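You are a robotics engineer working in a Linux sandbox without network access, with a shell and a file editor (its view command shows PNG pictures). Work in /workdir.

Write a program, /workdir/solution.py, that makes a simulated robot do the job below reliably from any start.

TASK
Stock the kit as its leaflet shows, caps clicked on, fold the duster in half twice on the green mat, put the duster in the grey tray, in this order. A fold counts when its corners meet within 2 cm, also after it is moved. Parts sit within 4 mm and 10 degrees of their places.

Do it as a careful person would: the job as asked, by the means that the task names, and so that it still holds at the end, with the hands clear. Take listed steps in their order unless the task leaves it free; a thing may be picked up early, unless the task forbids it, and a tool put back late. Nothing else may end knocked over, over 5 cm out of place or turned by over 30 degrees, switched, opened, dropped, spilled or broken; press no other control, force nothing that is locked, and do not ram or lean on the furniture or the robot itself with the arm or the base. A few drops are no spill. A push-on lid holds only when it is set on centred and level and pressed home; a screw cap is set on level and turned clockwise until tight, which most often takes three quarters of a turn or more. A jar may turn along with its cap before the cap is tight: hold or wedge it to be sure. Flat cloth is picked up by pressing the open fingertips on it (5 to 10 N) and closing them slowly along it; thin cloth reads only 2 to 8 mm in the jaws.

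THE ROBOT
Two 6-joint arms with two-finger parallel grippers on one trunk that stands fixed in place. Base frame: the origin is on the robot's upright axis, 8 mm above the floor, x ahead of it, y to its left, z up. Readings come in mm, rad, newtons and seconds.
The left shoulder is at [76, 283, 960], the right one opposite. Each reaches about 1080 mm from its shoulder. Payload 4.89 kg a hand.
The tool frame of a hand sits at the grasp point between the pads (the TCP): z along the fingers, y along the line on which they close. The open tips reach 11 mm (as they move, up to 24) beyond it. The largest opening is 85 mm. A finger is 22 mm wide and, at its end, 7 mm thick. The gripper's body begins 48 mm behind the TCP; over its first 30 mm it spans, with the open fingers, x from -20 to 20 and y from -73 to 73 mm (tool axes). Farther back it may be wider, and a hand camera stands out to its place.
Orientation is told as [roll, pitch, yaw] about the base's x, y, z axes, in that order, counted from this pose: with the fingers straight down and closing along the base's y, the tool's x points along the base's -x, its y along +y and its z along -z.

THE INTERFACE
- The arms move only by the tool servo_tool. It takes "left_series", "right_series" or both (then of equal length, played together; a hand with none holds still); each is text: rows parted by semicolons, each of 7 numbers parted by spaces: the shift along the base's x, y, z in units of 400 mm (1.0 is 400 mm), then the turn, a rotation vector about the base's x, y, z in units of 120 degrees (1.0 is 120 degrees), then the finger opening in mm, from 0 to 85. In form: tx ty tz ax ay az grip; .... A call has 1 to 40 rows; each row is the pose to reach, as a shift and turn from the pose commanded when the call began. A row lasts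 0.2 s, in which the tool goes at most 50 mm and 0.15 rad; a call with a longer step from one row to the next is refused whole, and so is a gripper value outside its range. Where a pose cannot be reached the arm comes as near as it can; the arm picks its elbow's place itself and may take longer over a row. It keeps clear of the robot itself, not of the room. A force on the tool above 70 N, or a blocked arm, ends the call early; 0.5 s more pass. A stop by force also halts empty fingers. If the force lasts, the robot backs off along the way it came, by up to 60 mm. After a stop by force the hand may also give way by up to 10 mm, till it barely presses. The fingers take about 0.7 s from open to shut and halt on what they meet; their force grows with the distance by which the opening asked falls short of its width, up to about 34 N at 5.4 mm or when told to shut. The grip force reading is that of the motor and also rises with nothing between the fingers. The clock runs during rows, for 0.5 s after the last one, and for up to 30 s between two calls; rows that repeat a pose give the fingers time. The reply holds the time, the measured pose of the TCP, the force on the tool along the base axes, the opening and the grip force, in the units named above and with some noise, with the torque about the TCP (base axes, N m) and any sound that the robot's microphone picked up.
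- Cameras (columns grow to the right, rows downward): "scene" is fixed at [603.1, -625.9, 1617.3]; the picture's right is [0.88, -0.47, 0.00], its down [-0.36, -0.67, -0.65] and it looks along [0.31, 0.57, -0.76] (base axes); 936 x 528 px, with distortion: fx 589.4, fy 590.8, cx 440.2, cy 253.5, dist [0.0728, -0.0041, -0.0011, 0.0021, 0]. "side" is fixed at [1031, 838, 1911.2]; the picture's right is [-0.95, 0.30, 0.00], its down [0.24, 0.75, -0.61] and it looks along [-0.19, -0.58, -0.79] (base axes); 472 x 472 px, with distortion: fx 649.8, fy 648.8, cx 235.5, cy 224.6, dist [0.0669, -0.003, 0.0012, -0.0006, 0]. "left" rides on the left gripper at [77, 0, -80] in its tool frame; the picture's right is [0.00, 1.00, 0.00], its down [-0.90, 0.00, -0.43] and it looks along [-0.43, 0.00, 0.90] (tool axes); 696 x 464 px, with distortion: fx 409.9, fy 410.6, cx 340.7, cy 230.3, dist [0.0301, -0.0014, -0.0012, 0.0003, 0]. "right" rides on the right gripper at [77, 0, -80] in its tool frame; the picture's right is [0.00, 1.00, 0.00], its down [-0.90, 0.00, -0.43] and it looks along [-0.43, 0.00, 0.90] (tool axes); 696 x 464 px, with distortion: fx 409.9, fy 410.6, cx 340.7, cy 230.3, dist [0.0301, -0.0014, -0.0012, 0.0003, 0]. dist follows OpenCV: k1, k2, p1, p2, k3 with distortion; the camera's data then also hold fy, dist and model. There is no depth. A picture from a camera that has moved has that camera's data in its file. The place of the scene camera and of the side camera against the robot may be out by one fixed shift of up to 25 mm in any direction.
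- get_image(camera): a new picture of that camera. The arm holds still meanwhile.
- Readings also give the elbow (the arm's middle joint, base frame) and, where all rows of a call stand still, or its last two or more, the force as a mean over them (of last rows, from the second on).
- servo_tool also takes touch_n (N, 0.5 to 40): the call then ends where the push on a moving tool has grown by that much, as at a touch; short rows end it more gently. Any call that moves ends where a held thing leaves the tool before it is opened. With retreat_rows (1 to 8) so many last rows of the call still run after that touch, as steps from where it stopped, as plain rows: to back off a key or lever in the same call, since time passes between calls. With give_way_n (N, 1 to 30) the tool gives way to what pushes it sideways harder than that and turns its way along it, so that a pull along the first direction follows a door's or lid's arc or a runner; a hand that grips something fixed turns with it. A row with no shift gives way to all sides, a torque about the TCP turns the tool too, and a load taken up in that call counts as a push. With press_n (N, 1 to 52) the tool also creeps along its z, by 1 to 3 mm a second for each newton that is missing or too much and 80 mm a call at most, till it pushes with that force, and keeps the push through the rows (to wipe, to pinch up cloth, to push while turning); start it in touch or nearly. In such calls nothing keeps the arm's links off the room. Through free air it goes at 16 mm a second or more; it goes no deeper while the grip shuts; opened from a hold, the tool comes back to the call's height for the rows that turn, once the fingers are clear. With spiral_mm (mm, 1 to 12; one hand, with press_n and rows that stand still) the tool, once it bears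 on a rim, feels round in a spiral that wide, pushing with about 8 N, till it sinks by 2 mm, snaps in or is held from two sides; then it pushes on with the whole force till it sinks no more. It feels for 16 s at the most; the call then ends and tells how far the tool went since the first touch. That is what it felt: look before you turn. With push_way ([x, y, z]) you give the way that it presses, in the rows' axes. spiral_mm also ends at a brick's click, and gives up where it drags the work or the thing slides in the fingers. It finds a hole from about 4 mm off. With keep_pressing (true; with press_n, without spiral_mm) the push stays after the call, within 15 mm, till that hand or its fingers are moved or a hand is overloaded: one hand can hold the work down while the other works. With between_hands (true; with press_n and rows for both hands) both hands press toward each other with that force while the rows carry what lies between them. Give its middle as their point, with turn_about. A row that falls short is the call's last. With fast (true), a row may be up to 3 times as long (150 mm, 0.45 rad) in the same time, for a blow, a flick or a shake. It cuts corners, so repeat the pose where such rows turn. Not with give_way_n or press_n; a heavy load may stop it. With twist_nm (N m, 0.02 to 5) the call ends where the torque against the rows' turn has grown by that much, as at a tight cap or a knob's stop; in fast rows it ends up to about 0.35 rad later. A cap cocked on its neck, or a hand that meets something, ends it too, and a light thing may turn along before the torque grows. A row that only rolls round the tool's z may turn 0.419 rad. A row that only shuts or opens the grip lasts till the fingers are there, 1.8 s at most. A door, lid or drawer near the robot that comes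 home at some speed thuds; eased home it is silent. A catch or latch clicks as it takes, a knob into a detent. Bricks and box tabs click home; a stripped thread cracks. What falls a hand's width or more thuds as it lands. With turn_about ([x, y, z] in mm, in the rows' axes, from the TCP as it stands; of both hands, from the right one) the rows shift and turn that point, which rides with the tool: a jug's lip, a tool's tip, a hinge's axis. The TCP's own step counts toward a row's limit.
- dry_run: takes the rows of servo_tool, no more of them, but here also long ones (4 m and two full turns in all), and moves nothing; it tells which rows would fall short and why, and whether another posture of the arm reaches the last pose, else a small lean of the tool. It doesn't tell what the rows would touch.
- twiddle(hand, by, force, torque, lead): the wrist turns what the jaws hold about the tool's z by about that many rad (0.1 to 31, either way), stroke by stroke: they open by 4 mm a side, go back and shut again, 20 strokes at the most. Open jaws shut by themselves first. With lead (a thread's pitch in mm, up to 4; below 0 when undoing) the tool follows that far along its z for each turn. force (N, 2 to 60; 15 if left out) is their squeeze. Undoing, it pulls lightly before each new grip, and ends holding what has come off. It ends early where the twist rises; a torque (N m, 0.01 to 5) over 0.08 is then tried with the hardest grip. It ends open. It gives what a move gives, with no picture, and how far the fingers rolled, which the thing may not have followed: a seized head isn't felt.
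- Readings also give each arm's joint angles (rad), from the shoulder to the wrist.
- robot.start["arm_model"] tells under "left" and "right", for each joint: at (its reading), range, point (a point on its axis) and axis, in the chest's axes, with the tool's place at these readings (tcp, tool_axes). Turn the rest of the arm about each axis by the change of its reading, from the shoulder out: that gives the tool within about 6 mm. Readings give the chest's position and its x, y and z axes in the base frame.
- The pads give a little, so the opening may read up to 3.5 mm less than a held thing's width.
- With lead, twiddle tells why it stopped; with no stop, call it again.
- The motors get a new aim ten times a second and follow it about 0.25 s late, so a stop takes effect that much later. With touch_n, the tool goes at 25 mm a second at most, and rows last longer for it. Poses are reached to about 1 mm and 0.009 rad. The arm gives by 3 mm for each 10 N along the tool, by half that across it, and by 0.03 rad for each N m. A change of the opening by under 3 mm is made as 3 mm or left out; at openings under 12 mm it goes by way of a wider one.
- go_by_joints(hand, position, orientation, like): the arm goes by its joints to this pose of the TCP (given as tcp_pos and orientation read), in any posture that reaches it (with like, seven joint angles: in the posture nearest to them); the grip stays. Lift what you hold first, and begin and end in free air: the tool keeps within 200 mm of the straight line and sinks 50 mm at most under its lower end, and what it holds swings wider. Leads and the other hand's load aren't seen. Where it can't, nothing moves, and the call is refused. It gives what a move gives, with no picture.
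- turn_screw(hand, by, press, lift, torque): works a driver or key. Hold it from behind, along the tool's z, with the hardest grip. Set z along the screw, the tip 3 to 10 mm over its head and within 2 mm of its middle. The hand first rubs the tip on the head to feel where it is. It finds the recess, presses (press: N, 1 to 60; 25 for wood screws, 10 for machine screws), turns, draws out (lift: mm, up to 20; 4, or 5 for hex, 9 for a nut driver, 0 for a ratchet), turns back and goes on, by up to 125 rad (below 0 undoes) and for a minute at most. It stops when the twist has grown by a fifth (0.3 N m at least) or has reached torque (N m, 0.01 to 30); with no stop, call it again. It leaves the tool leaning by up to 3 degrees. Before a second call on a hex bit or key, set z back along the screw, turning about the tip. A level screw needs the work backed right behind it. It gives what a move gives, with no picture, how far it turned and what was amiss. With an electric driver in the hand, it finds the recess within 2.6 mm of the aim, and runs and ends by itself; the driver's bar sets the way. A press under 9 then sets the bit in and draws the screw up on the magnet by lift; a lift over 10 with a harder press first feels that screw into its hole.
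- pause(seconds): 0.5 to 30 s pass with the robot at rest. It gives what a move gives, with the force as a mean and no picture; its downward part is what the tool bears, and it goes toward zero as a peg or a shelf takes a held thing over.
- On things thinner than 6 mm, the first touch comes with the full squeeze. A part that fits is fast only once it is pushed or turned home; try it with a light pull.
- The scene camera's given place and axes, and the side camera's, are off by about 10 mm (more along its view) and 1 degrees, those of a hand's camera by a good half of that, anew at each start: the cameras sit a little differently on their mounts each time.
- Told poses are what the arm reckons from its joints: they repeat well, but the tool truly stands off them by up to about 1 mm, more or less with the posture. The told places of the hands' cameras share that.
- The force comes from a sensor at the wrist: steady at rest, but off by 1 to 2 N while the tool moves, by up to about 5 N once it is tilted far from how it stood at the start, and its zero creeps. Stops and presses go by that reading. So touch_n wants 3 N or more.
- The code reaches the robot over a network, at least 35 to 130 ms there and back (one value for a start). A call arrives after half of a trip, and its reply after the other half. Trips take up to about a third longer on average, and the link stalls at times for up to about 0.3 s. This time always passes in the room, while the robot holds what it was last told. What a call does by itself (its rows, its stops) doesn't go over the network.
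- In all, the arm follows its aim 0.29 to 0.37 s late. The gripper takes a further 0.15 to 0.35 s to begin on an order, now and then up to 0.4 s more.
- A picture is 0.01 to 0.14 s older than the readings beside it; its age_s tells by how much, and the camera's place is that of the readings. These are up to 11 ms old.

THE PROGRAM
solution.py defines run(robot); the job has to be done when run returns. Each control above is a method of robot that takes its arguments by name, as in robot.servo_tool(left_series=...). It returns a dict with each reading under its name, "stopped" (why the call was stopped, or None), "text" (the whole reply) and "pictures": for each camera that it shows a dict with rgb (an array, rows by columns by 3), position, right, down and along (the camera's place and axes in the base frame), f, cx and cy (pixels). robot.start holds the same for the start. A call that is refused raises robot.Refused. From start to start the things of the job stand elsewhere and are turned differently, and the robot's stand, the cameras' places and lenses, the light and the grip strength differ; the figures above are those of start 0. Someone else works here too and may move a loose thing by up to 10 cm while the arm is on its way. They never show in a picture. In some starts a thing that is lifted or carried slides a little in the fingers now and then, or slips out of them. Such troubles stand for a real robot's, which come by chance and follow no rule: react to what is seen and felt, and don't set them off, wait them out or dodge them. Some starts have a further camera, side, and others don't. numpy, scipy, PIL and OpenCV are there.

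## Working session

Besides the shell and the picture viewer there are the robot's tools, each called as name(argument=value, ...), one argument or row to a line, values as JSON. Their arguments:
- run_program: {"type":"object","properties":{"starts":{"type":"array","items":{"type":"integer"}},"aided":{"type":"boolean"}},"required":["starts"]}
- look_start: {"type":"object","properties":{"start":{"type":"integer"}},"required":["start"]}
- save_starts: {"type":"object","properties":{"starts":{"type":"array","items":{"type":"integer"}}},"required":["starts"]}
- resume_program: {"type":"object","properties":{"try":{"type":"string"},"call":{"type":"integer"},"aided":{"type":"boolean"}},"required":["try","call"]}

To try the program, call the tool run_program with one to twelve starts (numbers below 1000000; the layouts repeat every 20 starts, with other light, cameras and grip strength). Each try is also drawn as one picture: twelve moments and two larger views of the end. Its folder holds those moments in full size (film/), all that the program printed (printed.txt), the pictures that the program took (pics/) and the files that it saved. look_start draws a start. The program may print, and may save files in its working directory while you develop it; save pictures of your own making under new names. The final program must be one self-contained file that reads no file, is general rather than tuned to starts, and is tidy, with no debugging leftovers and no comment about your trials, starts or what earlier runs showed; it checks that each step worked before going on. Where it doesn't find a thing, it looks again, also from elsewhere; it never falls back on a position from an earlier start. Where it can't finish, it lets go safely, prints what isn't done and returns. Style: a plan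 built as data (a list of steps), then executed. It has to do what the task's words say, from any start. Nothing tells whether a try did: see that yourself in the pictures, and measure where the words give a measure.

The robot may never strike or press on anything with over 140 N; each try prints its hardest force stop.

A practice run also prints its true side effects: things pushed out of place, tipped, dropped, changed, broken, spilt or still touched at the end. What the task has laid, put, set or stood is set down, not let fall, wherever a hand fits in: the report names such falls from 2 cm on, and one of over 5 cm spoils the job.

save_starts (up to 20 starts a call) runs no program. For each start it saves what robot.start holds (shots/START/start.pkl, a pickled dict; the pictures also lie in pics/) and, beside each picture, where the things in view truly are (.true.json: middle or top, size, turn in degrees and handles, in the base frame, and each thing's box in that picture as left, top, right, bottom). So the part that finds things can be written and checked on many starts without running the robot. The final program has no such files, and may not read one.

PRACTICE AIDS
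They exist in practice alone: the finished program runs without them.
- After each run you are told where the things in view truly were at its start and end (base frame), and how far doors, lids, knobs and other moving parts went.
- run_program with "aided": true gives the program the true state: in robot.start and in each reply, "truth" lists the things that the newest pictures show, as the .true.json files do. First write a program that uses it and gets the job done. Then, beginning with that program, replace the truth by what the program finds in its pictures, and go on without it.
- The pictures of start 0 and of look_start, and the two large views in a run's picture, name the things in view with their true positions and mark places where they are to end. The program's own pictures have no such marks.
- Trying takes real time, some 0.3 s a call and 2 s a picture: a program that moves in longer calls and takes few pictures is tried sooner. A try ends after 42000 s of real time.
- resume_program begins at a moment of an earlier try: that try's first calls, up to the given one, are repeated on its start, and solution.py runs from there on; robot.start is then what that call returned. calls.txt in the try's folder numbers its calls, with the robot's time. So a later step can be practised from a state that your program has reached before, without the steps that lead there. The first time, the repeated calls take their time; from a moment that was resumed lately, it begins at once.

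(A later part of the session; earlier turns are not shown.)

```bash
cd /workdir; cat src/20_vision.py src/30_kit.py src/40_parts.py
```

```text
# ---------------------------------------------------------------------------------- pictures

# Boxes of hue, saturation and value, in pictures scaled so that the kit is a middle grey.
ANY = (-360, 360)
COLOURS = {
    "white": [((-10, 70), (0.05, 0.2), (0.35, 9)), (ANY, (0, 0.2), (0.72, 9))],
    "teal": [((125, 195), (0.17, 1), (0.08, 9))],
    "purple": [((250, 310), (0.15, 1), (0.08, 9)), ((-50, -10), (0.1, 0.3), (0.08, 9))],
    "red": [((-8, 11), (0.6, 1), (0.15, 9))],
    "yellow": [((39, 56), (0.72, 1), (0.25, 9))],
    "black": [(ANY, (0, 0.55), (0, 0.2))],
    "orange": [((11, 25), (0.62, 1), (0.55, 9)), ((11, 23), (0.76, 1), (0.3, 9))],
    "blue": [((208, 240), (0.3, 1), (0.06, 9))],
    "pink": [((-35, -3), (0.25, 0.72), (0.15, 9))],
    "green": [((115, 165), (0.18, 1), (0.08, 9))],
    "table": [((28, 46), (0.2, 0.43), (0.22, 9))],
}


def sample(image, pixels):
    """Image values at pixel places of any shape; NaN outside the image."""
    flat = np.clip(pixels.reshape(-1, 2), -9, 9999).astype(np.float32)
    rows = np.resize(flat, (len(flat) // 1024 + 1, 1024, 2))
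    values = cv2.remap(image, rows, None, cv2.INTER_LINEAR, borderValue=(np.nan,) * 3)
    return values.reshape(-1, *image.shape[2:])[:len(flat)].reshape(pixels.shape[:-1] + image.shape[2:])


class Shot:
    """A picture with its camera, corrected for the mount's error and the colour cast."""

    def __init__(self, picture, trim=np.zeros(6), gain=1.0):
        axes = np.column_stack([picture["right"], picture["down"], picture["along"]])
        told = Pose(np.array(picture["position"], float), Rotation.from_matrix(axes).as_matrix())
        self.pose = told.nudged(trim)
        self.rgb = (picture["rgb"] * gain / 255).astype(np.float32)
        self.focus = np.array([picture["f"], picture.get("fy", picture["f"])])
        self.centre = np.array([picture["cx"], picture["cy"]])
        self.lens = picture.get("dist", [0] * 5)
        self.hidden = np.zeros(self.rgb.shape[:2], bool)
        self.masks = {}

    def pixels(self, local):
        """Where points given in the camera's own frame appear."""
        flat = np.clip(local[..., :2] / np.maximum(local[..., 2:], 1e-3), -2, 2)
        x, y = flat[..., 0], flat[..., 1]
        k1, k2, p1, p2, k3 = self.lens
        r = x * x + y * y
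        bulge = 1 + r * (k1 + r * (k2 + r * k3)) + 2 * (p1 * y + p2 * x)
        return np.stack([x * bulge + p2 * r, y * bulge + p1 * r], -1) * self.focus + self.centre

    def project(self, points):
        return self.pixels(self.pose.inverse(points))

    def at(self, image, points):
        return sample(image, self.project(points))

    def mask(self, colour):
        """1 where the picture has that colour, 0 where it has not, NaN where it is hidden."""
        if colour not in self.masks:
            mask = self.darkness() if colour == "dark" else self.coloured(COLOURS[colour])
            self.masks[colour] = np.where(self.hidden, np.nan, mask)
        return self.masks[colour]

    def darkness(self):
        """High where the picture is much darker than its surroundings."""
        grey = cv2.GaussianBlur(self.rgb.mean(2), (0, 0), 1) + 0.01
        return np.clip(1.6 * (1 - grey / cv2.dilate(grey, np.ones((21, 21)))), 0, 1)

    def coloured(self, boxes):
        hsv = cv2.cvtColor(cv2.GaussianBlur(self.rgb, (0, 0), 0.8), cv2.COLOR_RGB2HSV)
        hsv[..., 0] = (hsv[..., 0] + 50) % 360 - 50
        mask = np.any([cv2.inRange(hsv, *np.array(box, float).T) for box in boxes], 0)
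        return cv2.GaussianBlur(mask.astype(np.float32), (0, 0), 0.8)

    def cover(self, points):
        """The pixels that a convex body covers, and a narrow border."""
        hull = cv2.convexHull(self.project(points).round().astype(np.int32))
        covered = cv2.fillConvexPoly(np.zeros(self.hidden.shape, np.uint8), hull, 1)
        return cv2.polylines(covered, [hull], True, 1, 3) > 0


def match_outline(rgb, mask, corners, reach):
    """Seeks the edge of a masked region across the convex outline of some pixels.

    Gives weights that mix the corners into outline points, the outline's normals there,
    the edge found along each normal, and which points of the outline were in view.
    """
    hull = cv2.convexHull(corners.astype(np.float32), returnPoints=False).ravel()
    sides = corners[np.roll(hull, -1)] - corners[hull]
    marks = np.r_[0, np.cumsum(norm(sides, axis=1))]
    spots = np.interp((np.arange(80) + 0.5) / 80 * marks[-1], marks, np.arange(len(marks)))
    side = np.minimum(spots.astype(int), len(hull) - 1)
    share, pick = (spots - side)[:, None], np.eye(len(corners))
    mix = pick[hull[side]] * (1 - share) + pick[np.roll(hull, -1)[side]] * share
    normals = unit(sides[side][:, ::-1] * [1, -1])
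    offsets = np.arange(-reach - 2.5, reach + 2.6, 0.5)
    lines = (mix @ corners)[:, None] + offsets[:, None] * normals[:, None]
    strips = lines + np.array([-1, 0, 1])[:, None, None, None] * unit(sides[side])[:, None]
    colour, inside = sample(rgb, strips).mean(0), sample(mask, strips).mean(0)
    drop = np.nan_to_num(inside[:, :-10] - inside[:, 10:])
    slope = np.nan_to_num(norm(colour[:, 3:-7] - colour[:, 7:-3], axis=-1))
    best, each = np.argmax(slope * np.clip(drop, 0, 0.5), 1), np.arange(len(mix))
    near = np.abs(offsets[5:-5] - offsets[5 + best, None]) <= 1.5
    peak = near * np.maximum(slope - 0.6 * slope[each, best, None], 0) + 1e-9
    found = mix @ corners + normals * (peak @ offsets[5:-5] / peak.sum(1))[:, None]
    good = (drop[each, best] > 0.3) & (slope[each, best] > 0.25 * np.percentile(slope[each, best], 80))
    return mix[good], normals[good], found[good], np.isfinite(inside.sum(1)) | good


def fit_outlines(model, images, spread, reaches=(8, 4, 2), start=None, weights=None):
    """Finds the numbers for which the outlines that model(numbers) gives lie on edges.

    images holds a picture and a mask for each outline, spread the likely size of each number.
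    Gives the numbers and, for each outline, the share of it that met an edge.
    """
    numbers = np.zeros(len(spread)) if start is None else start

    def gaps(trial):
        return [np.sum((mix @ corners - found) * normals, 1)
                for corners, (mix, normals, found, _) in zip(model(trial), matches)]

    def cost(trial):
        gap = np.concatenate(gaps(trial)) / (0.25 * reach)
        return np.r_[weight * np.sign(gap) * np.sqrt(np.log1p(gap ** 2)), trial / spread]

    for reach in reaches:
        matches = [match_outline(*image, corners, reach)
                   for image, corners in zip(images, model(numbers))]
        weight = np.repeat(weights or [1] * len(images), [len(match[0]) for match in matches])
        numbers = least_squares(cost, numbers, x_scale=spread, ftol=1e-4, method="lm").x
    return numbers, np.array([np.sum(np.abs(gap) < 1.2) / max(match[3].sum(), 30)
                              for gap, match in zip(gaps(numbers), matches)])


# ----------------------------------------------------------------------------------- the kit

SOCKET_Y = np.array([94.0, 48, 6, -28, -60, -96])
SOCKET_RADIUS = np.array([17.0, 17, 13, 8, 8, 10])
ROW = np.array([150.0, 0, 39.5])
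SOCKET_FLOOR, TRAY_FLOOR, TRAY_SIZE = 8, 4, 224
RIMS = np.array([ROW + Y * y + lathe([(0, radius)], 64) for y, radius in zip(SOCKET_Y, SOCKET_RADIUS)])
PADS = np.array([[[6.5, y, 10.3], [-6.5, y, 10.3], [-9.7, y, 9], [-11, y, 5.8], [-11, y, -10],
                  [4, y, -10]] for y in (-42.6, 42.6)])
SEARCH_HEIGHT = 770
CALIBRATION_VIEWS = {"left": [(330, 0.3, 0, 1.2), (330, 0.3, 0, -1.2), (230, 0.5, 0, 0)],
                     "right": [(400, 0.7, 0, 0.8), (400, 0.7, 0, -0.8), (300, 0.7, 0, 0)]}


def spot_kit(shot):
    """The kit's rough frame, from its row of six dark holes, or None."""
    xs, ys, cell = np.arange(250, 1350, 1.5), np.arange(-800, 900, 1.5), 1.5
    grey = shot.at(shot.rgb.mean(2), lattice(xs, ys, [SEARCH_HEIGHT])).reshape(len(xs), -1)
    grey = cv2.GaussianBlur(np.nan_to_num(grey), (0, 0), 0.8)
    dark = grey < 0.62 * cv2.morphologyEx(grey, cv2.MORPH_CLOSE, np.ones((27, 27)))
    _, _, stats, centres = cv2.connectedComponentsWithStats(dark.astype(np.uint8))
    radii = np.sqrt(stats[:, 4] / np.pi) * cell
    round_ones = (radii > 4) & (radii < 26) & (stats[:, 2:4].max(1) * cell < 2.7 * radii)
    holes, radii = centres[round_ones, ::-1] * cell + [xs[0], ys[0]], radii[round_ones]
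    for first, last in permutations(holes, 2):
        along = (first - last) / np.ptp(SOCKET_Y)
        scale = norm(along)
        if not 0.7 < scale < 1.4:
            continue
        middle = first - along * SOCKET_Y[0]
        gaps = norm(middle + SOCKET_Y[:, None, None] * along - holes, axis=2)
        sizes = radii[gaps.argmin(1)] / scale
        if gaps.min(1).max() < 3 and np.abs(sizes - SOCKET_RADIUS).max() < 2.5:
            centre = shot.pose.p + (np.r_[middle, SEARCH_HEIGHT] - shot.pose.p) / scale
            axes = turn(Z * (bearing(along) - np.pi / 2))
            return Pose(centre - axes @ ROW, axes)
    return None


def search_kit(rig):
    """Looks for the kit in the first pictures, then from above all over the table."""
    def shots():
        yield from (Shot(picture) for picture in rig.robot.start["pictures"].values())
        for x, y in product((820, 650, 1000), (200, 450, -50)):
            rig.go("left", rig.view_pose("left", np.array([x, y, SEARCH_HEIGHT]), 430, 0.5))
            yield rig.look("left")

    for rough in filter(None, map(spot_kit, shots())):
        rig.go("left", rig.view_pose("left", rough(ROW), 380, 0.45))
        kit = spot_kit(rig.look("left"))
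        if kit:
            return kit
    raise Setback("the kit is not to be seen")


def rough_mount(fingers, mount):
    """The shift of a hand's camera that brings the open pads onto their outline in a picture."""
    edges = np.linspace(PADS[:, [0, 3]], PADS[:, [1, 4]], 8)
    outward = 1.5 * np.array([Z, -X])
    shifts = lattice(np.arange(-20, 21), np.arange(-20, 21), np.arange(-24, 25, 2))
    grey = np.log(cv2.GaussianBlur(fingers.rgb.mean(2), (0, 0), 1.5) + 0.03)
    outer, inner = (sample(grey, fingers.pixels(mount.inverse(spots.reshape(-1, 3)) - shifts[:, None]))
                    for spots in (edges + outward, edges - outward))
    return shifts[np.argmax(np.nan_to_num(np.minimum(outer - inner, 0.6)).mean(1))]


def calibrate(rig, hand, kit):
    """Finds how a camera sits on its hand, and its colour cast, from the fingers and the sockets."""
    rig.trim[hand], rig.gain[hand] = np.zeros(6), np.ones(3)
    shots = []
    for view in CALIBRATION_VIEWS[hand]:
        rig.go(hand, rig.view_pose(hand, kit(ROW), *view))
        shots.append(rig.look(hand))
    fingers, mount = Shot(rig.robot.start["pictures"][hand]), rig.mount[hand]
    fingers.rgb = np.mean([shot.rgb for shot in (fingers, *shots)], 0)
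    shift = rough_mount(fingers, mount)
    kit = next((spot + shot.pose.R @ shift for shot in shots[::-1] if (spot := spot_kit(shot))), kit)

    def kit_at(numbers):
        return kit.nudged(np.r_[numbers[6:9], 0, 0, numbers[9]])

    def appearances(numbers, points):
        return [shot.pixels(shot.pose.nudged(numbers[:6]).inverse(kit_at(numbers)(points)))
                for shot in shots]

    def model(numbers):
        pads = fingers.pixels(mount.nudged(numbers[:6]).inverse(PADS))
        return [*pads, *np.concatenate(appearances(numbers, RIMS))]

    images = [(fingers.rgb, fingers.darkness())] * len(PADS)
    for shot in shots:
        images += [(shot.rgb, shot.darkness())] * len(RIMS)
    numbers, seen = fit_outlines(model, images, [8] * 3 + [10] * 3 + [20] * 4, (10, 6, 3, 2),
                                 np.r_[shift, np.zeros(7)], [10, 10] + [1] * (len(images) - 2))
    if seen[:2].min() < 0.3 or seen[2:].reshape(len(shots), -1).mean(1).min() < 0.4:
        raise Setback(f"the {hand} camera could not be calibrated")
    top = appearances(numbers, ROW + lattice([-24, 24], np.arange(-100, 101, 10), [0]))
    greys = np.vstack([sample(shot.rgb, pixels) for shot, pixels in zip(shots, top)])
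    rig.trim[hand], rig.gain[hand] = numbers[:6], 0.5 / np.nanmedian(greys, 0)
    return kit_at(numbers)


# --------------------------------------------------------------------------------- the parts

@dataclass(frozen=True)
class Kind:
    """A sort of part. Its coloured body and its head are (height, radius) pairs from its foot."""
    name: str
    colour: str
    body: tuple
    head: tuple
    keep_free: float
    sunk: float = 0

    @property
    def radius(self):
        return max(radius for _, radius in self.body)

    @property
    def barrel(self):
        return max(height for height, radius in self.body if radius > 0.8 * self.radius)

    @property
    def length(self):
        return (self.body + self.head)[-1][0]


HOLDER_FLOOR = 6
NECK = ((68, 6.2), (78, 6.2), (80, 4.1))
BRISTLES = ((88, 5), (104, 5.5))
FLASK = ((0, 15), (1.5, 16), (60, 16), (68, 8))
HANDLE = ((0, 6), (1.5, 7), (75, 7), (78, 6))
WHITE = Kind("white bottle", "white", FLASK, NECK, 38)
TEAL = Kind("teal bottle", "teal", FLASK, NECK, 38)
TUBE = Kind("swab tube", "purple", ((0, 11), (1.5, 12), (60, 12), (68, 7.7)), NECK, 38)
SOFT = Kind("red brush", "red", HANDLE, BRISTLES, 50, 22)
BRASS = Kind("yellow brush", "yellow", HANDLE, BRISTLES, 50, 22)
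PEN = Kind("pen", "black", ((0, 8), (1.5, 9), (78, 9)), ((86, 5.5), (98, 1)), 50, 22)
CAP = Kind("bottle cap", "orange", ((0, 10.5), (1, 11), (16, 11), (18, 9.5)), (), 1.5)
PEN_CAP = Kind("pen cap", "blue", ((0, 9), (21, 9), (25, 7.3)), (), -1)
SOCKETS = [Kind("socket", "dark", ((0, radius),), (), 0) for radius in SOCKET_RADIUS]


@dataclass(eq=False)
class Part:
    """A part whose pose has its origin at the foot and z toward the head."""
    kind: Kind
    pose: Pose

    @property
    def upright(self):
        return self.pose.axis[2] > 0.95

    @property
    def middle(self):
        return self.pose(Z * self.kind.barrel / 2)

    def reversed(self):
        return Part(self.kind, self.pose.turned(np.pi * self.pose.R[:, 0], self.middle))

    def body(self, sunk):
        """What shows of the body when it stands that deep in a hole, with the gap round it."""
        mouth = [(sunk, self.kind.radius + 1)] if sunk else []
        return self.pose(lathe(mouth + [ring for ring in self.kind.body if ring[0] >= sunk], 48))

    def solid(self):
        return self.pose(lathe(self.kind.body + self.kind.head))


def floor_at(kit, points):
    """The height of what a thing would rest on there: table, tray or socket block."""
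    x, y, _ = np.moveaxis(kit.inverse(points), -1, 0)
    block = ROW[2] * (np.abs(x - ROW[0]) < 33)
    return kit.p[2] + (np.abs(y) < 120) * np.where(np.abs(x) < 118, TRAY_FLOOR, block)


def likeness(shots, kind, feet, axis, sunk):
    """For trial places of a part, how well its colour fills its outline and ends there."""
    spots = [(share, angle) for share in (0, 0.25, 0.5, 0.75, 1) for angle in (0, np.pi)]
    spots += [(0, -np.pi * k / 4) for k in (1, 2, 3)]
    spots += [] if kind.head else [(1, np.pi * k / 4) for k in (1, 2, 3)]
    shares, angles = np.array(spots).T[..., None, None]
    spine = feet + axis * (sunk + shares * (kind.barrel - sunk))
    contrasts = []
    for shot in shots:
        sight = unit(spine[4] - shot.pose.p)
        across = unit(np.cross(axis, sight))
        across, along = across * np.cos(angles), np.cross(sight, across) * np.sin(angles)
        rim = spine + kind.radius * (across + along * np.abs(sight @ axis)[:, None])
        mask, outward = shot.mask(kind.colour), 2.5 * (across + along)
        rays, top = rim + outward - shot.pose.p, spine[8] - shot.pose.p
        slope = rays @ axis + 1e-9
        behind_top = norm(rays * (top @ axis / slope)[..., None] - top, axis=-1) < kind.radius + 1
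        contrast = shot.at(mask, rim - outward) - shot.at(mask, rim + outward)
        contrasts.append(np.where(behind_top, np.nan, contrast))
    contrasts = np.vstack(contrasts)
    return np.nansum(contrasts, 0) / (np.isfinite(contrasts).sum(0) + 0.7 * len(spots))


def body_images(shots, part):
    """Each picture with the mask of a part's body, less what its own head may cover."""
    head = part.pose(lathe([(part.kind.body[-1][0], 5), *part.kind.head]))
    return [(shot.rgb, np.where(shot.cover(head) & bool(part.kind.head), np.nan,
                                shot.mask(part.kind.colour))) for shot in shots]


def refine(shots, part, sunk, spread, reaches=(8, 4, 2)):
    """The part moved onto its outline in the pictures, and the share of the outline that fits."""
    solids, images = [part.pose.inverse(part.body(sunk))], body_images(shots, part)
    if part.kind.head is NECK:
        solids.append(lathe(NECK))
        images += [(shot.rgb, shot.mask("white")) for shot in shots]

    def pose_at(numbers):
        return part.pose.turned(numbers[3:] / 1000, part.middle) + numbers[:3]

    numbers, seen = fit_outlines(
        lambda numbers: [shot.project(pose_at(numbers)(solid)) for solid in solids for shot in shots],
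        images, spread, reaches)
    return Part(part.kind, pose_at(numbers)), seen[:len(shots)].max()


STANDING = np.array([5, 5, 1e-3, 1e-3, 1e-3, 1e-3])
HELD = np.array([3, 3, 0.3, 60, 60, 1e-3])
LYING = np.array([5, 5, 0.3, 20, 20, 200])


def sharpen(shots, part):
    """Refines the pose of a loose part."""
    if abs(part.pose.axis[2]) > 0.95:
        return refine(shots, part, part.kind.sunk, STANDING)
    return refine(shots, part, 0, LYING)


def spot_parts(shots, kit, kind, count, area):
    """Up to count loose parts of a kind at the given spots, standing or lying, likeliest first."""
    ground = area * LEVEL + Z * floor_at(kit, area)[:, None]
    half = kind.barrel / 2
    stances = [(Z * (half + HOLDER_FLOOR * bool(kind.sunk)), [Z], kind.sunk),
               (Z * kind.radius, toward(np.arange(0, np.pi, 3 / (half + kind.radius))), 0)]
    trials = []
    for rise, directions, sunk in stances:
        hits = np.array([shot.at(shot.mask(kind.colour), ground + rise) for shot in shots])
        middles = (ground + rise)[np.nansum(hits, 0) > 0.45 * np.isfinite(hits).sum(0) + 0.3]
        for axis in directions if len(middles) else []:
            feet, axes = middles - axis * half, np.tile(axis, (len(middles), 1))
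            trials.append(np.c_[likeness(shots, kind, feet, axis, sunk), feet, axes, middles])
    trials, found = np.vstack(trials or [np.zeros((0, 10))]), []
    while len(found) < count + 3 and trials[:, 0].max(initial=0) > 0.22:
        score, *best = trials[trials[:, 0].argmax()]
        foot, axis, middle = np.reshape(best, (3, 3))
        trials = trials[norm(trials[:, 7:] - middle, axis=1) > 1.8 * kind.radius]
        part, seen = sharpen(shots, Part(kind, Pose(foot, turn(swing(Z, axis)))))
        found.append((score * seen * (1.3 if part.upright else 1), part))
    return [part for merit, part in sorted(found, key=lambda item: -item[0])[:count] if merit > 0.2]
```

```bash
cd /workdir; cat src/50_plan.py src/90_run.py
```

```text
# ------------------------------------------------------------------------ obstacles and grasps

# The play between a part and the open fingers, and how far off their middle it may lie.
APPROACHES = [(12, 0), (6, 0), (6, -3), (6, 3)]
LEAVE_PLAY = 4


def hand_points(opening):
    """Points all over the hand and its camera, in the tool's frame."""
    housings = [((-56, -30), (-18, 18), (-122, -85)), ((62, 102), (-22, 22), (-120, -82)),
                ((38, 62), (-10, 10), (-130, -108))]
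    points = [lathe([(-height, 38) for height in range(104, 243, 12)], 24)]
    for index, box in enumerate(finger_boxes(opening) + housings):
        spacing = 4 if index < 4 else 9
        grid = lattice(*(np.linspace(a, b, 2 + int(abs(b - a) / spacing)) for a, b in box))
        points.append(grid[((grid == grid.min(0)) | (grid == grid.max(0))).any(1)])
    return np.vstack(points)


WRIST_SHELL = lathe([(-62, 0), (-57, 25), (-44, 44), (-25, 57), (0, 62)], 16)


def arm_points(hand, pose, local):
    """The hand's points at a pose, with the undersides of the wrist joints."""
    points = pose(local) - 8 * Z * (local[:, 2:] < -30)
    return np.vstack([points, *(joint + WRIST_SHELL for joint in wrist(hand, pose)[0])])


def disc(radius):
    return cv2.getStructuringElement(cv2.MORPH_ELLIPSE, (2 * radius + 1,) * 2)


def opened(mask, radius):
    """The mask without its pieces narrower than a disc."""
    return cv2.morphologyEx(mask.astype(np.uint8), cv2.MORPH_OPEN, disc(radius)) > 0


class Relief:
    """Heights over the table, in cells of 1 mm laid out along the kit's axes."""
    XS, YS = np.arange(-300, 520), np.arange(-300, 620)

    def __init__(self, frame, heights=None):
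        self.frame = frame
        self.heights = np.zeros((len(self.XS), len(self.YS)), np.uint8) if heights is None else heights

    def cells(self, points):
        cells = (self.frame.inverse(points)[:, :2] - [self.XS[0], self.YS[0]]).round()
        return np.clip(cells, 0, np.subtract(self.heights.shape, 1)).astype(np.int32)

    def footprint(self, points):
        hull = cv2.convexHull(np.ascontiguousarray(self.cells(points)[:, ::-1]))
        return cv2.fillConvexPoly(np.zeros_like(self.heights), hull, 1)

    def add(self, points):
        height = np.uint8(np.clip(points[:, 2].max() - self.frame.p[2], 0, 255))
        self.heights = np.maximum(self.heights, self.footprint(points) * height)

    def widened(self, margin):
        return Relief(self.frame, cv2.dilate(self.heights, disc(margin)))

    def depth(self, points):
        """How deep the deepest of the points lies; below zero where all are clear."""
        return np.max(self.heights[tuple(self.cells(points).T)] + self.frame.p[2] - points[:, 2])


def known_relief(kit, parts):
    """The kit and the given parts."""
    relief = Relief(kit)
    for box in (((118, 182), (-120, 120), [ROW[2]]), ((-118, -109), (-120, 120), [27]),
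                ((109, 118), (-120, 120), [27]), ((-118, 118), (112, 120), [27]),
                ((-118, 118), (-120, -112), [27])):
        relief.add(kit(lattice(*box)))
    for part in parts:
        profile = part.kind.body + part.kind.head
        for piece in zip(profile) if part.upright else [profile]:
            relief.add(part.pose(lathe(piece)))
    return relief


def clutter_relief(shots, kit, parts):
    """Other things, from where no picture shows bare table: low, large, or the leaning leaflet."""
    relief = Relief(kit)
    ground = kit(lattice(relief.XS[::2], relief.YS[::2], [0])).reshape(len(relief.XS) // 2, -1, 3)

    def views(*colours):
        return np.array([shot.at(sum(map(shot.mask, colours)), ground) for shot in shots])

    bare = views("table", "green", "pink")
    covered = np.isfinite(bare).any(0) & ~np.any([opened(view > 0.5, 1) for view in bare], 0)
    covered &= np.cumsum(np.any([opened(view > 0.9, 4) for view in bare], 0), 0) > 0
    for own in (kit(lattice([-125, 205], [-128, 126], [0])), *(part.solid() for part in parts)):
        covered &= relief.footprint(own)[::2, ::2] == 0
    low = opened(covered, 4)
    large = opened(~opened(~low, 8), 20)
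    paper = large & (np.cumsum(large & opened((views("white") > 0.5).any(0), 3), 0) > 0)
    heights = np.maximum(low * 32, np.where(paper, 4 * np.cumsum(large, 0), 110 * large))
    heights = np.pad(np.minimum(heights, 255)[1:-1, 1:-1], 1).astype(np.uint8)
    relief = Relief(kit, heights.repeat(2, 0).repeat(2, 1))
    held = [part.pose.p for part in parts if part.kind.sunk and part.upright
            and floor_at(kit, part.pose.p) == kit.p[2]]
    if len(held) > 1:
        block = lattice([-26, 26], [-23, 23], [24]) @ turn(Z * bearing(held[0] - held[-1])).T
        relief.add(np.vstack([foot + block for foot in held]))
    return relief


class Room:
    """What the left arm has to keep clear of."""

    def __init__(self, kit, parts, clutter):
        known = known_relief(kit, parts)
        self.layers = [(known.widened(margin), price)
                       for margin, price in ((0, np.inf), (2, 6), (4, 4), (8, 3), (15, 1))]
        self.layers += [(clutter.widened(margin), price) for margin, price in ((2, 15), (15, 3))]

    def price(self, pose, local):
        points = arm_points("left", pose, local)
        return sum(price for relief, price in self.layers if relief.depth(points) > 0)

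    def lift_needed(self, points):
        return max(relief.depth(points) for relief, _ in self.layers) + 15


@dataclass
class Grasp:
    """A part's pose in the tool's frame, and the tool's poses where it takes and leaves it."""
    price: float = np.inf
    opening: float = OPEN
    hold: Pose = None
    take: Pose = None
    leave: Pose = None


def tool_axes(axis, pitched):
    """The tool's axes that close level across a part, held at that pitch, and point down enough."""
    if abs(axis[2]) > 0.95:
        closing = unit(np.cross(axis, toward(np.radians(np.arange(0, 360, 6)))))
    else:
        closing = unit(np.cross(axis, [Z, -Z]))
    axes = np.stack([np.cross(closing, axis), closing, 0 * closing + axis], -1) @ pitched.T
    return axes[axes[:, 2, 2] < -0.5]


def hold_pose(kind, pitched, ups, higher):
    """Where a part sits in the fingers, so that their tips clear what it rests on at both ends."""
    tip, axis = tip_reach(2 * kind.radius), pitched[:, 2]
    corners = np.array([[-11, 0, tip], [11, 0, tip]])
    centre, along = Z * (tip - 10), kind.barrel / 2
    for up in sorted(ups, key=lambda up: abs(up @ axis)):
        above = np.max((centre - corners) @ up)
        if abs(up @ axis) < 0.95:
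            centre = centre - up * max(0, above - kind.radius + 1.5)
        else:
            along = kind.keep_free + higher + above if up @ axis > 0 else kind.length - 1.5 - above
    return Pose(centre - axis * along, pitched)


def cheapest(room, axes, foot, hold, local, bound):
    """Of the tool poses with those axes that have the part at foot, the best one and its price."""
    poses = Pose(foot - axes @ hold.p, axes)
    _, stretch, roll = wrist("left", poses)
    stretch = np.maximum(stretch, wrist("left", poses + Z * 70)[1] - 8)
    prices = 6 * np.arccos(np.minimum(-axes[:, 2, 2], 1)) ** 2 + 0.5 * np.abs(roll)
    prices += np.maximum(stretch - 770, 0) / 35
    cramped = wrist("left", poses + -75 * poses.axis)[1] < MIN_STRETCH
    prices[cramped | (stretch > MAX_STRETCH) | (np.abs(roll) > MAX_ROLL)] = np.inf
    best = np.inf, None
    for index in np.argsort(prices):
        if prices[index] >= min(best[0], bound):
            break
        pose = Pose(poses.p[index], axes[index])
        price = prices[index] + room.price(pose, local)
        best = (price, pose) if price < best[0] else best
    return best


def plan_grasp(room, part, goal, room_at_goal):
    """The grasp with the most room and least lean that brings a part to the goal."""
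    best, width = Grasp(), 2 * part.kind.radius
    narrow = hand_points(width + LEAVE_PLAY)
    for higher, (play, aside) in product((0, 5, 10) if part.kind.head else (0,), APPROACHES):
        wide, surcharge = hand_points(width + play), (higher + 12 - play) / 3 + 2 * abs(aside)
        for pitch in sorted(np.radians(np.arange(-180, 180, 5)), key=abs):
            pitched = turn(Y * (np.pi - pitch))
            takes, leaves = tool_axes(part.pose.axis, pitched), tool_axes(goal.axis, pitched)
            if not (len(takes) and len(leaves)):
                continue
            hold = hold_pose(part.kind, pitched, [takes[0, 2], leaves[0, 2]], higher)
            bound = best.price - surcharge
            first, take = cheapest(room, takes, part.pose.p, hold + Y * aside, wide, bound)
            if first < bound:
                second, leave = cheapest(room_at_goal, leaves, goal.p, hold, narrow, bound - first)
                if first + second < bound:
                    best = Grasp(first + second + surcharge, width + play, hold, take, leave)
    return best


# ---------------------------------------------------------------------------------- the plan

# The parts in the leaflet's order, each with its socket, counted from the left.
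LEAFLET = [(WHITE, 0), (TEAL, 1), (TUBE, 2), (CAP, 0), (CAP, 1), (CAP, 2),
           (SOFT, 3), (BRASS, 4), (PEN, 5), (PEN_CAP, 5)]
TRIES = 4


@dataclass(frozen=True)
class Step:
    """One thing to do. Its action checks its own outcome; its worker tidies up after a setback."""
    aim: str
    worker: Bench | Duster
    action: Callable
    arguments: tuple = ()


def build_plan(rig):
    bench = Bench(rig)
    duster = Duster(rig, bench)
    return [
        Step("find the kit", bench, bench.locate),
        *(Step(f"fit the {kind.name} at socket {index + 1}", bench,
               bench.cap if kind in CAP_SEAT else bench.stand, (kind, index)) for kind, index in LEAFLET),
        Step("find the duster", duster, duster.find),
        Step("fold the duster in half", duster, duster.fold_once),
        Step("fold the duster in half again", duster, duster.fold_again),
        Step("lay the duster in the tray", duster, duster.stow),
    ]


def execute(step, troubles):
    """Tries a step, letting go and looking afresh after each setback; tells whether it worked."""
    for attempt in range(TRIES):
        try:
            if attempt:
                step.worker.recover()
            step.action(*step.arguments)
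            return True
        except troubles as trouble:
            print(f"Setback in the step '{step.aim}': {trouble}")
            with suppress(*troubles):
                step.worker.let_go()
    return False


def run(robot):
    rig, troubles = Rig(robot), (Setback, robot.Refused)
    plan = build_plan(rig)
    while plan and execute(plan[0], troubles):
        plan.pop(0)
    rig.withdraw()
    print(f"Not done: {'; '.join(step.aim for step in plan)}." if plan else "The job is done.")
```

```bash
cd /workdir; cat src/60_bench.py; cd dev; cat b.sh c_common.py full.py c1.py replay.py ed.py c.sh
```

```text
# ---------------------------------------------------------------------------------- stocking

STOCK = {WHITE: 1, TEAL: 1, TUBE: 1, SOFT: 1, BRASS: 1, PEN: 1, CAP: 3, PEN_CAP: 1}
CAP_SEAT = {CAP: 68, PEN_CAP: 78}
SURVEY_VIEWS = [(200, 100, 0.35, -0.5), (200, 330, 0.35, 0.5), (20, 330, 0.35, 1.0),
                (-150, 300, 0.25, 0.6), (-150, 100, 0.3, -0.6), (20, 120, 0.35, -0.8)]
FURTHER_VIEWS = [(-100, -150, 0.4, -0.5), (180, -150, 0.5, 0.0)]
NEAR_SHIFTS = lattice(np.arange(-15, 16, 1.5), np.arange(-15, 16, 1.5), np.arange(-45, 46, 15))
FAR_SHIFTS = lattice(np.arange(-120, 121, 4), np.arange(-120, 121, 4), np.arange(-400, 401, 50))
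REGRASP_PRICE = 4
FAIR_FIT = 0.33


def bore_shade(shot, cap):
    """How bright the middle of a cap's foot is against its rim; NaN where that is not in view."""
    middle, rim = cap.pose(lathe([(0, 1), (0, 3)])), cap.pose(lathe([(0, cap.kind.radius - 2)]))
    facing = unit(cap.pose.p - shot.pose.p) @ cap.pose.axis
    if facing > 0.3 and shot.at(shot.mask(cap.kind.colour), rim).mean() > 0.7:
        return np.median(shot.at(shot.rgb.max(2), middle)) / np.median(shot.at(shot.rgb.max(2), rim))
    return np.nan


def head_contrast(shot, part):
    """How much the place of a lying part's head stands out from what is beside it."""
    spine = part.pose(Z * np.linspace(part.kind.body[-1][0] + 3, part.kind.length - 3, 8)[:, None])
    beside = 11 * unit(np.cross(part.pose.axis, part.middle - shot.pose.p))
    left, middle, right = (shot.at(shot.rgb, spine + side * beside) for side in (-1, 0, 1))
    return np.nansum(np.minimum(norm(middle - left, axis=1), norm(middle - right, axis=1)))


class Bench:
    """The kit and its parts as last seen, and the left hand's work on them."""

    def __init__(self, rig):
        self.rig = rig
        self.kit = self.clutter = self.held = self.taken_at = None
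        self.loose, self.stacks = [], [[] for _ in SOCKET_Y]

    def locate(self):
        """Finds the kit and calibrates both hands' cameras on its empty sockets."""
        self.rig.park("right")
        kit = search_kit(self.rig)
        self.rig.park("left")
        calibrate(self.rig, "right", kit)
        self.rig.park("right")
        self.kit = calibrate(self.rig, "left", kit)
        self.clutter = Relief(self.kit)

    def seat(self, kind, index):
        foot = [ROW[0], SOCKET_Y[index], SOCKET_FLOOR + CAP_SEAT.get(kind, 0)]
        return Part(kind, Pose(self.kit(foot), self.kit.R))

    def fitted(self, but=None):
        return [self.seat(kind, index) for index, stack in enumerate(self.stacks) if index != but
                for kind in stack]

    def room(self, but_part=None, but_socket=None):
        parts = [part for part in self.loose if part is not but_part] + self.fitted(but_socket)
        return Room(self.kit, parts, self.clutter)

    def lift_needed(self, room, pose):
        local = hand_points(self.rig.opening["left"])
        local = np.vstack([local, self.held.solid()]) if self.held else local
        return room.lift_needed(arm_points("left", pose, local))

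    def travel(self, goal):
        """Rises as far as the way calls for, crosses over and comes down to the goal."""
        now, room = self.rig.pose("left"), self.room()
        level = max(pose.p[2] + self.lift_needed(room, pose)
                    for pose in trace({"left": [now, goal]}, 15)["left"])
        above = [pose + Z * (level - pose.p[2]) for pose in (now, goal) if level > pose.p[2] + 1]
        self.rig.go("left", *(in_range("left", pose) for pose in above), goal, step=35)

    def look_from(self, pose):
        self.travel(in_range("left", pose + Z * max(self.lift_needed(self.room(), pose), 0)))
        shot = self.rig.look("left")
        if self.held:
            shot.hidden |= shot.cover(self.rig.pose("left")(self.held.solid()))
        return shot

    def look_at(self, target, distance, tilt, side=0.0):
        return self.look_from(self.rig.view_pose("left", target, distance, tilt, side, side))

    def survey(self):
        """Finds the loose parts and whatever else stands about; looks farther if some are missing."""
        self.rig.opening["left"] = OPEN
        wanted, shots = Counter(STOCK) - Counter(part.kind for part in self.fitted()), []
        for views, rightmost in ((SURVEY_VIEWS, -150), (FURTHER_VIEWS, -290)):
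            shots += [self.look_at(self.kit([x, y, 20]), 380, *view) for x, y, *view in views]
            for shot, part in product(shots, self.fitted()):
                shot.hidden |= shot.cover(part.solid())
            area = self.kit(lattice(np.arange(-220, 400, 2), np.arange(rightmost, 470, 2), [0]))
            self.loose = [part for kind, count in wanted.items()
                          for part in spot_parts(shots, self.kit, kind, count, area)]
            self.clutter = clutter_relief(shots, self.kit, self.loose)
            if len(self.loose) == wanted.total():
                break

    def track_kit(self, shot, shifts, index=None):
        """Follows the kit by what its sockets show, one above all; gives how well each fits."""
        row = self.kit + self.kit.R @ ROW
        tops = [self.seat(stack[-1], slot) if stack else Part(SOCKETS[slot], row + row.R @ Y * y)
                for slot, (stack, y) in enumerate(zip(self.stacks, SOCKET_Y))]
        depths = [max(row.p[2] - top.pose.p[2], 0) for top in tops]
        bodies = [row.inverse(top.body(sunk)) for top, sunk in zip(tops, depths)]
        spins, scores = turn(Z * shifts[:, 2:] / 1000), 0
        for top, sunk in zip(tops, depths):
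            feet = row(spins @ row.inverse(top.pose.p) + shifts * LEVEL)
            scores += likeness([shot], top.kind, feet, Z, sunk)

        def row_at(numbers):
            return row.nudged(np.r_[numbers * LEVEL, numbers * Z])

        rough = shifts[scores.argmax()]
        images = [body_images([shot], Part(top.kind, row_at(rough) @ row.inverse @ top.pose))[0]
                  for top in tops]
        numbers, seen = fit_outlines(
            lambda numbers: [shot.project(row_at(numbers)(body)) for body in bodies], images,
            np.ptp(shifts, 0) / 4, (6, 3, 2), rough, [1 + 2 * (slot == index) for slot in range(6)])
        if (np.median(seen) if index is None else seen[index]) > FAIR_FIT:
            self.kit = row_at(numbers) @ row.inverse @ self.kit
        return seen

    def check_socket(self, index, axes):
        """Tells whether a socket looks as it should, from close by and with the tool's axes as given."""
        top = self.kit(ROW + Y * SOCKET_Y[index] + Z * 35 * bool(self.stacks[index]))
        poses = [Pose(top - axes @ [10, aside, 115], axes) for aside in (-40, 40)]
        return any(self.track_kit(self.look_from(pose), NEAR_SHIFTS, index)[index] > FAIR_FIT
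                   for pose in sorted(poses, key=lambda pose: wrist("left", pose)[1]))

    def review(self):
        """Finds the kit afresh, also where it was moved; gives how well each socket fits."""
        for distance, shifts in ((270, NEAR_SHIFTS), (380, FAR_SHIFTS)):
            seen = self.track_kit(self.look_at(self.kit(ROW), distance, 0.5), shifts)
            if np.median(seen) > FAIR_FIT:
                return seen
        raise Setback("the kit is not to be seen")

    def orient(self, part):
        """The part, with its foot at the end where a close look shows it."""
        if part.kind.head and part.upright:
            return part
        if part.kind.head:
            shot = self.look_at(part.middle, 230, 0.2)
            ends = [sharpen([shot], end)[0] for end in (part, part.reversed())]
            return max(ends, key=lambda end: head_contrast(shot, end))
        outward = turn(-Z * bearing(part.middle - SHOULDER["left"]))
        ends = sorted([part, part.reversed()], key=lambda end: (Z - X) @ outward @ end.pose.axis)
        for tilt, end in product((0.25, 0.45) if part.upright else (0.7, 0.45), ends):
            side = 0 if part.upright else bearing(outward @ end.pose.axis)
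            shot = self.look_at(end.pose.p, 200, tilt, side)
            end = sharpen([shot], end)[0]
            if np.isfinite(shade := bore_shade(shot, end)):
                return end if shade < 0.73 else sharpen([shot], end.reversed())[0]
        raise Setback(f"the {part.kind.name} is not where it was")

    def holding(self):
        return self.held and -4 < self.rig.width("left") - 2 * self.held.kind.radius < 2.5

    def take(self, part, grasp):
        """Looks once more from close by, closes on the part and checks that it is in the jaws."""
        rig, name = self.rig, part.kind.name
        if not grasp.hold:
            raise Setback(f"there is no way to grasp the {name}")
        rig.opening["left"] = grasp.opening
        self.travel(grasp.take + -75 * grasp.take.axis)
        seen, fit = sharpen([rig.look("left")], part)
        if fit < FAIR_FIT:
            raise Setback(f"the {name} is not where it was")
        take = seen.pose @ part.pose.inverse @ grasp.take
        if not rig.follow({"left": [take + -60 * take.axis, take]}, touch_n=6):
            rig.settle("left", 0 * Z, take.p)
        elif norm(rig.pose("left").p - take.p) > 3:
            raise Setback(f"the hand met something on its way to the {name}")
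        rig.grip("left", 2 * part.kind.radius - 7)
        self.taken_at = rig.pose("left")
        self.held = Part(part.kind, self.taken_at.inverse @ take @ grasp.hold)
        self.held.pose += -Y * self.held.middle
        if not self.holding():
            raise Setback(f"the {name} is not in the jaws")
        self.loose.remove(part)
        rig.go("left", self.taken_at + Z * 25, step=10)

    def check_hold(self, axes):
        """Sees how the part sits in the fingers; gives the tool's axes that have it upright."""
        shot, hand = self.rig.look("left"), self.rig.pose("left")
        part, fit = refine([shot], Part(self.held.kind, hand @ self.held.pose), 0, HELD, (12, 6, 3, 2))
        if fit > FAIR_FIT:
            self.held.pose = hand.inverse @ part.pose
        return turn(swing(axes @ self.held.pose.axis, Z)) @ axes

    def lower(self, axes, foot, depth):
        """Lines the held part up depth above its place and lets it down till it touches."""
        rig, point = self.rig, self.held.pose.p
        entry = Pose(foot - axes @ point + Z * (depth + 5), axes)
        self.travel(entry + Z * 18)
        if not rig.follow({"left": [entry]}, touch_n=4):
            rig.settle("left", point, entry(point))
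            if not rig.shift("left", -Z * (depth + 12), touch_n=4):
                raise Setback(f"the {self.held.kind.name} found nothing to rest on")
        if not self.holding():
            raise Setback(f"the {self.held.kind.name} has slipped out")

    def height_over(self, place):
        return self.rig.pose("left")(self.held.pose.p)[2] - place[2]

    def release(self):
        self.rig.relax("left")
        self.rig.grip("left", max(2 * self.held.kind.radius, self.rig.width("left")) + LEAVE_PLAY)
        self.held = None
        self.rig.shift("left", -55 * self.rig.pose("left").axis, step=20)

    def route(self, part, index):
        """The grasp for a part, and where to lay it in the tray if it is better taken twice."""
        room, goal = self.room(part), (self.seat(part.kind, index).pose, self.room(part, index))
        grasp, stage = plan_grasp(room, part, *goal), None
        best = grasp.price - REGRASP_PRICE
        for axis in toward(np.arange(8) * np.pi / 4) if best > 8 and not part.upright else []:
            foot = self.kit([-30, 0, TRAY_FLOOR + part.kind.radius]) - axis * part.kind.length / 2
            laid = Part(part.kind, Pose(foot, turn(swing(Z, axis))))
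            first = plan_grasp(room, part, laid.pose, room)
            if (price := first.price + plan_grasp(room, laid, *goal).price) < best:
                best, grasp, stage = price, first, laid
        return grasp, stage

    def fetch(self, kind, index):
        """Takes a part so that it can go to its seat; gives the tool's axes there."""
        for _ in range(3):
            if kind not in (part.kind for part in self.loose):
                self.survey()
            number = next((n for n, part in enumerate(self.loose) if part.kind is kind), None)
            if number is None:
                raise Setback(f"no {kind.name} is to be seen")
            part = self.loose[number] = self.orient(self.loose[number])
            grasp, stage = self.route(part, index)
            self.take(part, grasp)
            if not stage:
                return grasp.leave.R
            self.lower(grasp.leave.R, stage.pose.p, 2)
            self.release()
            self.loose.insert(0, stage)
        raise Setback(f"the {kind.name} cannot be turned upright")

    def insert(self, kind, index, depth, snug):
        """Brings a part to its seat, which is that deep, and works it down to within snug of it."""
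        rig, axes = self.rig, self.fetch(kind, index)
        for _ in range(3):
            if not self.check_socket(index, axes):
                self.review()
                continue
            foot = self.seat(kind, index).pose.p
            rig.clicked = False
            self.lower(axes, foot, depth)
            if self.height_over(foot) > 4:
                rig.shift("left", -Z * (depth + 6), step=4, touch_n=10)
            for spiral in (7, 9):
                if self.height_over(foot) > snug and not rig.clicked:
                    rig.press("left", 8, spiral_mm=spiral)
            if self.height_over(foot) <= snug or rig.clicked:
                self.release()
                self.stacks[index].append(kind)
                return self.confirm(index, axes)
            if abs(depth - self.height_over(foot)) < 8:
                self.held.pose += self.held.pose.axis * (depth - 1 - self.height_over(foot))
            rig.shift("left", 25 * Z)
            axes = self.check_hold(axes) if kind.head else axes
        raise Setback(f"the {kind.name} does not go into its place")

    def confirm(self, index, axes):
        """Makes sure that the part last put in a socket is there."""
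        if not self.check_socket(index, axes) and self.review()[index] < FAIR_FIT:
            raise Setback(f"the {self.stacks[index].pop().name} is not in its place")

    def press_home(self, index):
        """Presses on a cap with the shut fingertips, harder each time, till it clicks."""
        rig, cap = self.rig, self.seat(self.stacks[index][-1], index)
        above = cap.pose(Z * (cap.kind.length + 15))
        axes = turn(Z * bearing(above - SHOULDER["left"])) @ DOWN
        axes = within_reach("left", Pose(above + Z * tip_reach(0), axes), above).R
        tip = axes @ [np.clip(-100 * axes[2, 0], -6.5, 6.5), 0, tip_reach(0) - 4.5] - 4.5 * Z
        rig.opening["left"] = 0
        self.travel(Pose(above - tip, axes))
        rig.settle("left", tip @ axes, above)
        for force in (24, 40):
            if not rig.clicked:
                rest = (rig.pose("left").p + tip - above)[2] + 35
                rig.shift("left", -Z * rest, step=3, touch_n=force)
        if not rig.clicked:
            rig.press("left", 50)
        rig.shift("left", 30 * Z, step=8)
        self.confirm(index, axes)

    def stand(self, kind, index):
        """Stands a part in its socket."""
        if kind not in self.stacks[index]:
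            self.insert(kind, index, ROW[2] - SOCKET_FLOOR, 14)

    def cap(self, kind, index):
        """Sets a cap on the part in a socket and clicks it on."""
        if kind not in self.stacks[index]:
            self.insert(kind, index, self.stacks[index][0].length - CAP_SEAT[kind], 6.5)
        for _ in range(2):
            if not self.rig.clicked:
                self.press_home(index)
        if not self.rig.clicked:
            raise Setback(f"the {kind.name} has not clicked")

    def let_go(self):
        """Puts back what the hand still holds and draws the hand clear."""
        if self.holding():
            with suppress(Setback):
                self.lower(self.taken_at.R, self.taken_at(self.held.pose.p), self.held.kind.sunk)
        if self.held:
            self.release()
        else:
            self.rig.shift("left", -40 * self.rig.pose("left").axis)

    def recover(self):
        if self.kit:
            self.review()
            self.survey()


#!/bin/bash
cd /workdir; if [ -z "$1" ]; then cat src/*.py > solution.py; else cat src/*.py dev/tail_common.py "${@/#/dev/}" > solution.py; fi; python3 -m py_compile solution.py; wc -l solution.py
def dtruth(d):
    L=tfind(G['T'],'duster')
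    if not L: return 'no truth'
    t=L[0]; C=d.mat.inverse(np.array(t['own_corners'])); K=d.mat.inverse(np.array(t['corners']))
    D=norm(C[:,None]-C,axis=2); own=d.mat.inverse(d.corners)
    err=[(o-K[norm(K-o,axis=1).argmin()])[:2].round().astype(int).tolist() for o in own]
    return f"own {C.round().astype(int).tolist()} f1 {D[0,3]:.0f} {D[1,2]:.0f} all {D.max():.0f} top {t['top_z']-d.mat.p[2]:.0f} open {t['lies_open']} sides {sides(d.corners).round().astype(int).tolist()} err {err}".replace(', ',',')
@after(Duster,'find')
def _(r,d): m=tfind(G['T'],'green mat'); log('find',G['n'],(d.mat.p-m[0]['top']).round(1) if m else '',round(d.mat_size),round(d.size),dtruth(d))
@after(Duster,'inspect')
def _(r,d,*a): log('insp',G['n'],dtruth(d))
@after(Duster,'pinch')
def _(r,d,hand,*a,**k): log(' pinch',G['n'],hand,d.rig.width(hand),d.mat.inverse(r.p).round())
@after(Duster,'rub')
def _(r,d,hand,gaps,*a):
    if gaps[-1]==0 and d.rig.width(hand)>6: log('  wad',G['n'],hand,d.rig.width(hand))
@after(globals(),'overlap_gap')
def _(r,*a): log('note p',r)

@after(globals(),'notch_near')
def _(r,shot,g,o,s):
    L=tfind(G['T'],'duster'); C=np.array(L[0]['own_corners']) if L else np.zeros((4,3)); W=-np.array([o,s]).T; f=lambda v:str((v@W).round().astype(int).tolist()).replace(' ','')
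    log('note N',f(r[0]-r[1]),'=%.0f='%norm(C[:,None]-C,axis=2).max(),f(C[1:]-C[0]))
@after(globals(),'corner_near')
def _(r,shot,g,o,s): log('note c%d,%d'%((r-g)@o,(r-g)@s))

print=lambda *a:log('SETBACK' if 'Setb' in a[0] else 'note',G['n'],a[0].split("': ")[-1])
_run=run
def run(robot):
    robot=Recorder(robot)
    try: _run(robot); robot.get_image(camera='scene')
    except Exception: log('FAIL',G['n'],traceback.format_exc()[-600:])
    finally: robot.save()
LEAFLET=[]; TRIES=1
"""replay.py RUN [calls to dump fits at...]: replays a recorded run through solution.py (or the run's own with OWN=1)."""
import sys,os,pickle,glob,cv2,numpy as np,importlib.util
sys.path.insert(0,'/workdir/dev')
from mont import mont
def load(path):
    spec=importlib.util.spec_from_file_location('sol',path); S=importlib.util.module_from_spec(spec); sys.modules['sol']=S; spec.loader.exec_module(S); return S
class End(BaseException): pass
class Fake:
    class Refused(Exception): pass
    def __init__(s,d,last=10**9):
        s.d=d; s.rec=pickle.load(open(d+'/rec.pkl','rb')); s.n=0; s.ids=dict(zip([n for n,r in enumerate(s.rec) if r[2]['pictures']],sorted({int(os.path.basename(f).split('_')[0]) for f in glob.glob(d+'/pics/*.png')}))); s.start=s.get(0); s.last=last
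    def get(s,n):
        r=dict(s.rec[n][2]); r['pictures']={c:{**p,'rgb':cv2.imread(f'{s.d}/pics/{s.ids[n]:03d}_{c}.png')[...,::-1].copy()} for c,p in r['pictures'].items()}; return r
    def __getattr__(s,name):
        def call(**kw):
            s.n+=1
            if s.n>=len(s.rec) or s.n>s.last or s.rec[s.n][0]!=name: raise End(s.n)
            return s.get(s.n)
        return call
def overlay(S,model,images,n0,n1,scale=3):
    out={}
    for (rgb,mask),a,b in zip(images,model(n0),model(n1)):
        if id(rgb) not in out: out[id(rgb)]=[cv2.resize((np.clip(rgb,0,1)**.7*255).astype(np.uint8)[...,::-1],None,fx=scale,fy=scale,interpolation=cv2.INTER_CUBIC),[]]
        im,pts=out[id(rgb)]
        m=cv2.resize(np.nan_to_num(mask),None,fx=scale,fy=scale)>.5; near=np.zeros(m.shape,np.uint8); h=cv2.convexHull((b*scale+1).astype(np.int32)); cv2.fillConvexPoly(near,h,1); cv2.polylines(near,[h],True,1,30)
        im[(cv2.morphologyEx(m.astype(np.uint8),cv2.MORPH_GRADIENT,np.ones((2,2)))>0)&(near>0)]=(255,255,0)
        cv2.polylines(im,[h],True,(0,255,0),1)
        for p in S.match_outline(rgb,mask,b,2)[2]: cv2.circle(im,tuple((p*scale+1).round().astype(int)),2,(0,0,255),-1)
        pts.append(b*scale)
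    res=[]
    for im,pts in out.values():
        p=np.clip(np.vstack(pts),0,im.shape[1::-1]); c=(p.min(0)+p.max(0))/2; r=max(np.ptp(p,axis=0).max()/2+40,120)
        res.append(cv2.getRectSubPix(im,(int(2*r),int(2*r)),tuple(map(float,c))))
    return res
def rundir(a): return glob.glob(f'/workdir/runs/{a.split(":")[0].zfill(3)}_start{a.split(":")[1]}')[0]
if __name__=='__main__':
    ims=[]
    for job in sys.argv[1:]:
        d=rundir(job); at=[int(x) for x in job.split(':')[2].split(',')] if job.count(':')>1 else []
        ids=sorted(Fake(d).ids); at=[max(i for i in ids if i<=a) for a in at]
        S=load(d+'/solution.py' if os.environ.get('OWN') else '/workdir/solution.py'); S.G['replay']=True
        if not os.environ.get('V'): 
            S.log=lambda *a: print(*a) if (not at or S.G['n'] in at) else None
        old=S.fit_outlines
        def new(model,images,spread,*a,old=old,S=S,at=at,**k):
            r=old(model,images,spread,*a,**k)
            if S.G['n'] in at: ims.extend(overlay(S,model,images,np.zeros(len(spread)),r[0])); print(S.G['n'],r)
            return r
        S.fit_outlines=new
        try: S.run(Fake(d,max(at) if at else 10**9))
        except End as e: print('end',e)
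    if ims: cv2.imwrite('/tmp/m.png',mont(ims,min(len(ims),3),600))
def sub(f,a,b):
    import glob
    f=glob.glob(f'/workdir/src/{f}*')[0] if f[0].isdigit() else f
    s=open(f).read(); assert s.count(a)==1,(f,a,s.count(a)); open(f,'w').write(s.replace(a,b))
def cut(f,a,z,b):
    import glob
    f=glob.glob(f'/workdir/src/{f}*')[0] if f[0].isdigit() else f
    s=open(f).read(); assert s.count(a)==1,(f,a,s.count(a)); i=s.index(a); j=s.index(z,i+len(a)) if z else len(s); open(f,'w').write(s[:i]+b+s[j:])
#!/bin/bash
cd /workdir/dev; python3 cs.py "$@" | sed -E 's/ \[\[[^ ]*\]\]//g; s/(#[0-9]+\[[^]]*\] SETBACK [0-9]+ the duster does not lie [a-z ]*){2,}/.. /g; s/ N (\[[^ ]*\]) =[0-9]+=/ N\1/g; s/Not done.*/ND/; s/p ([-0-9]+)\.?[0-9]*/p\1/g'
```

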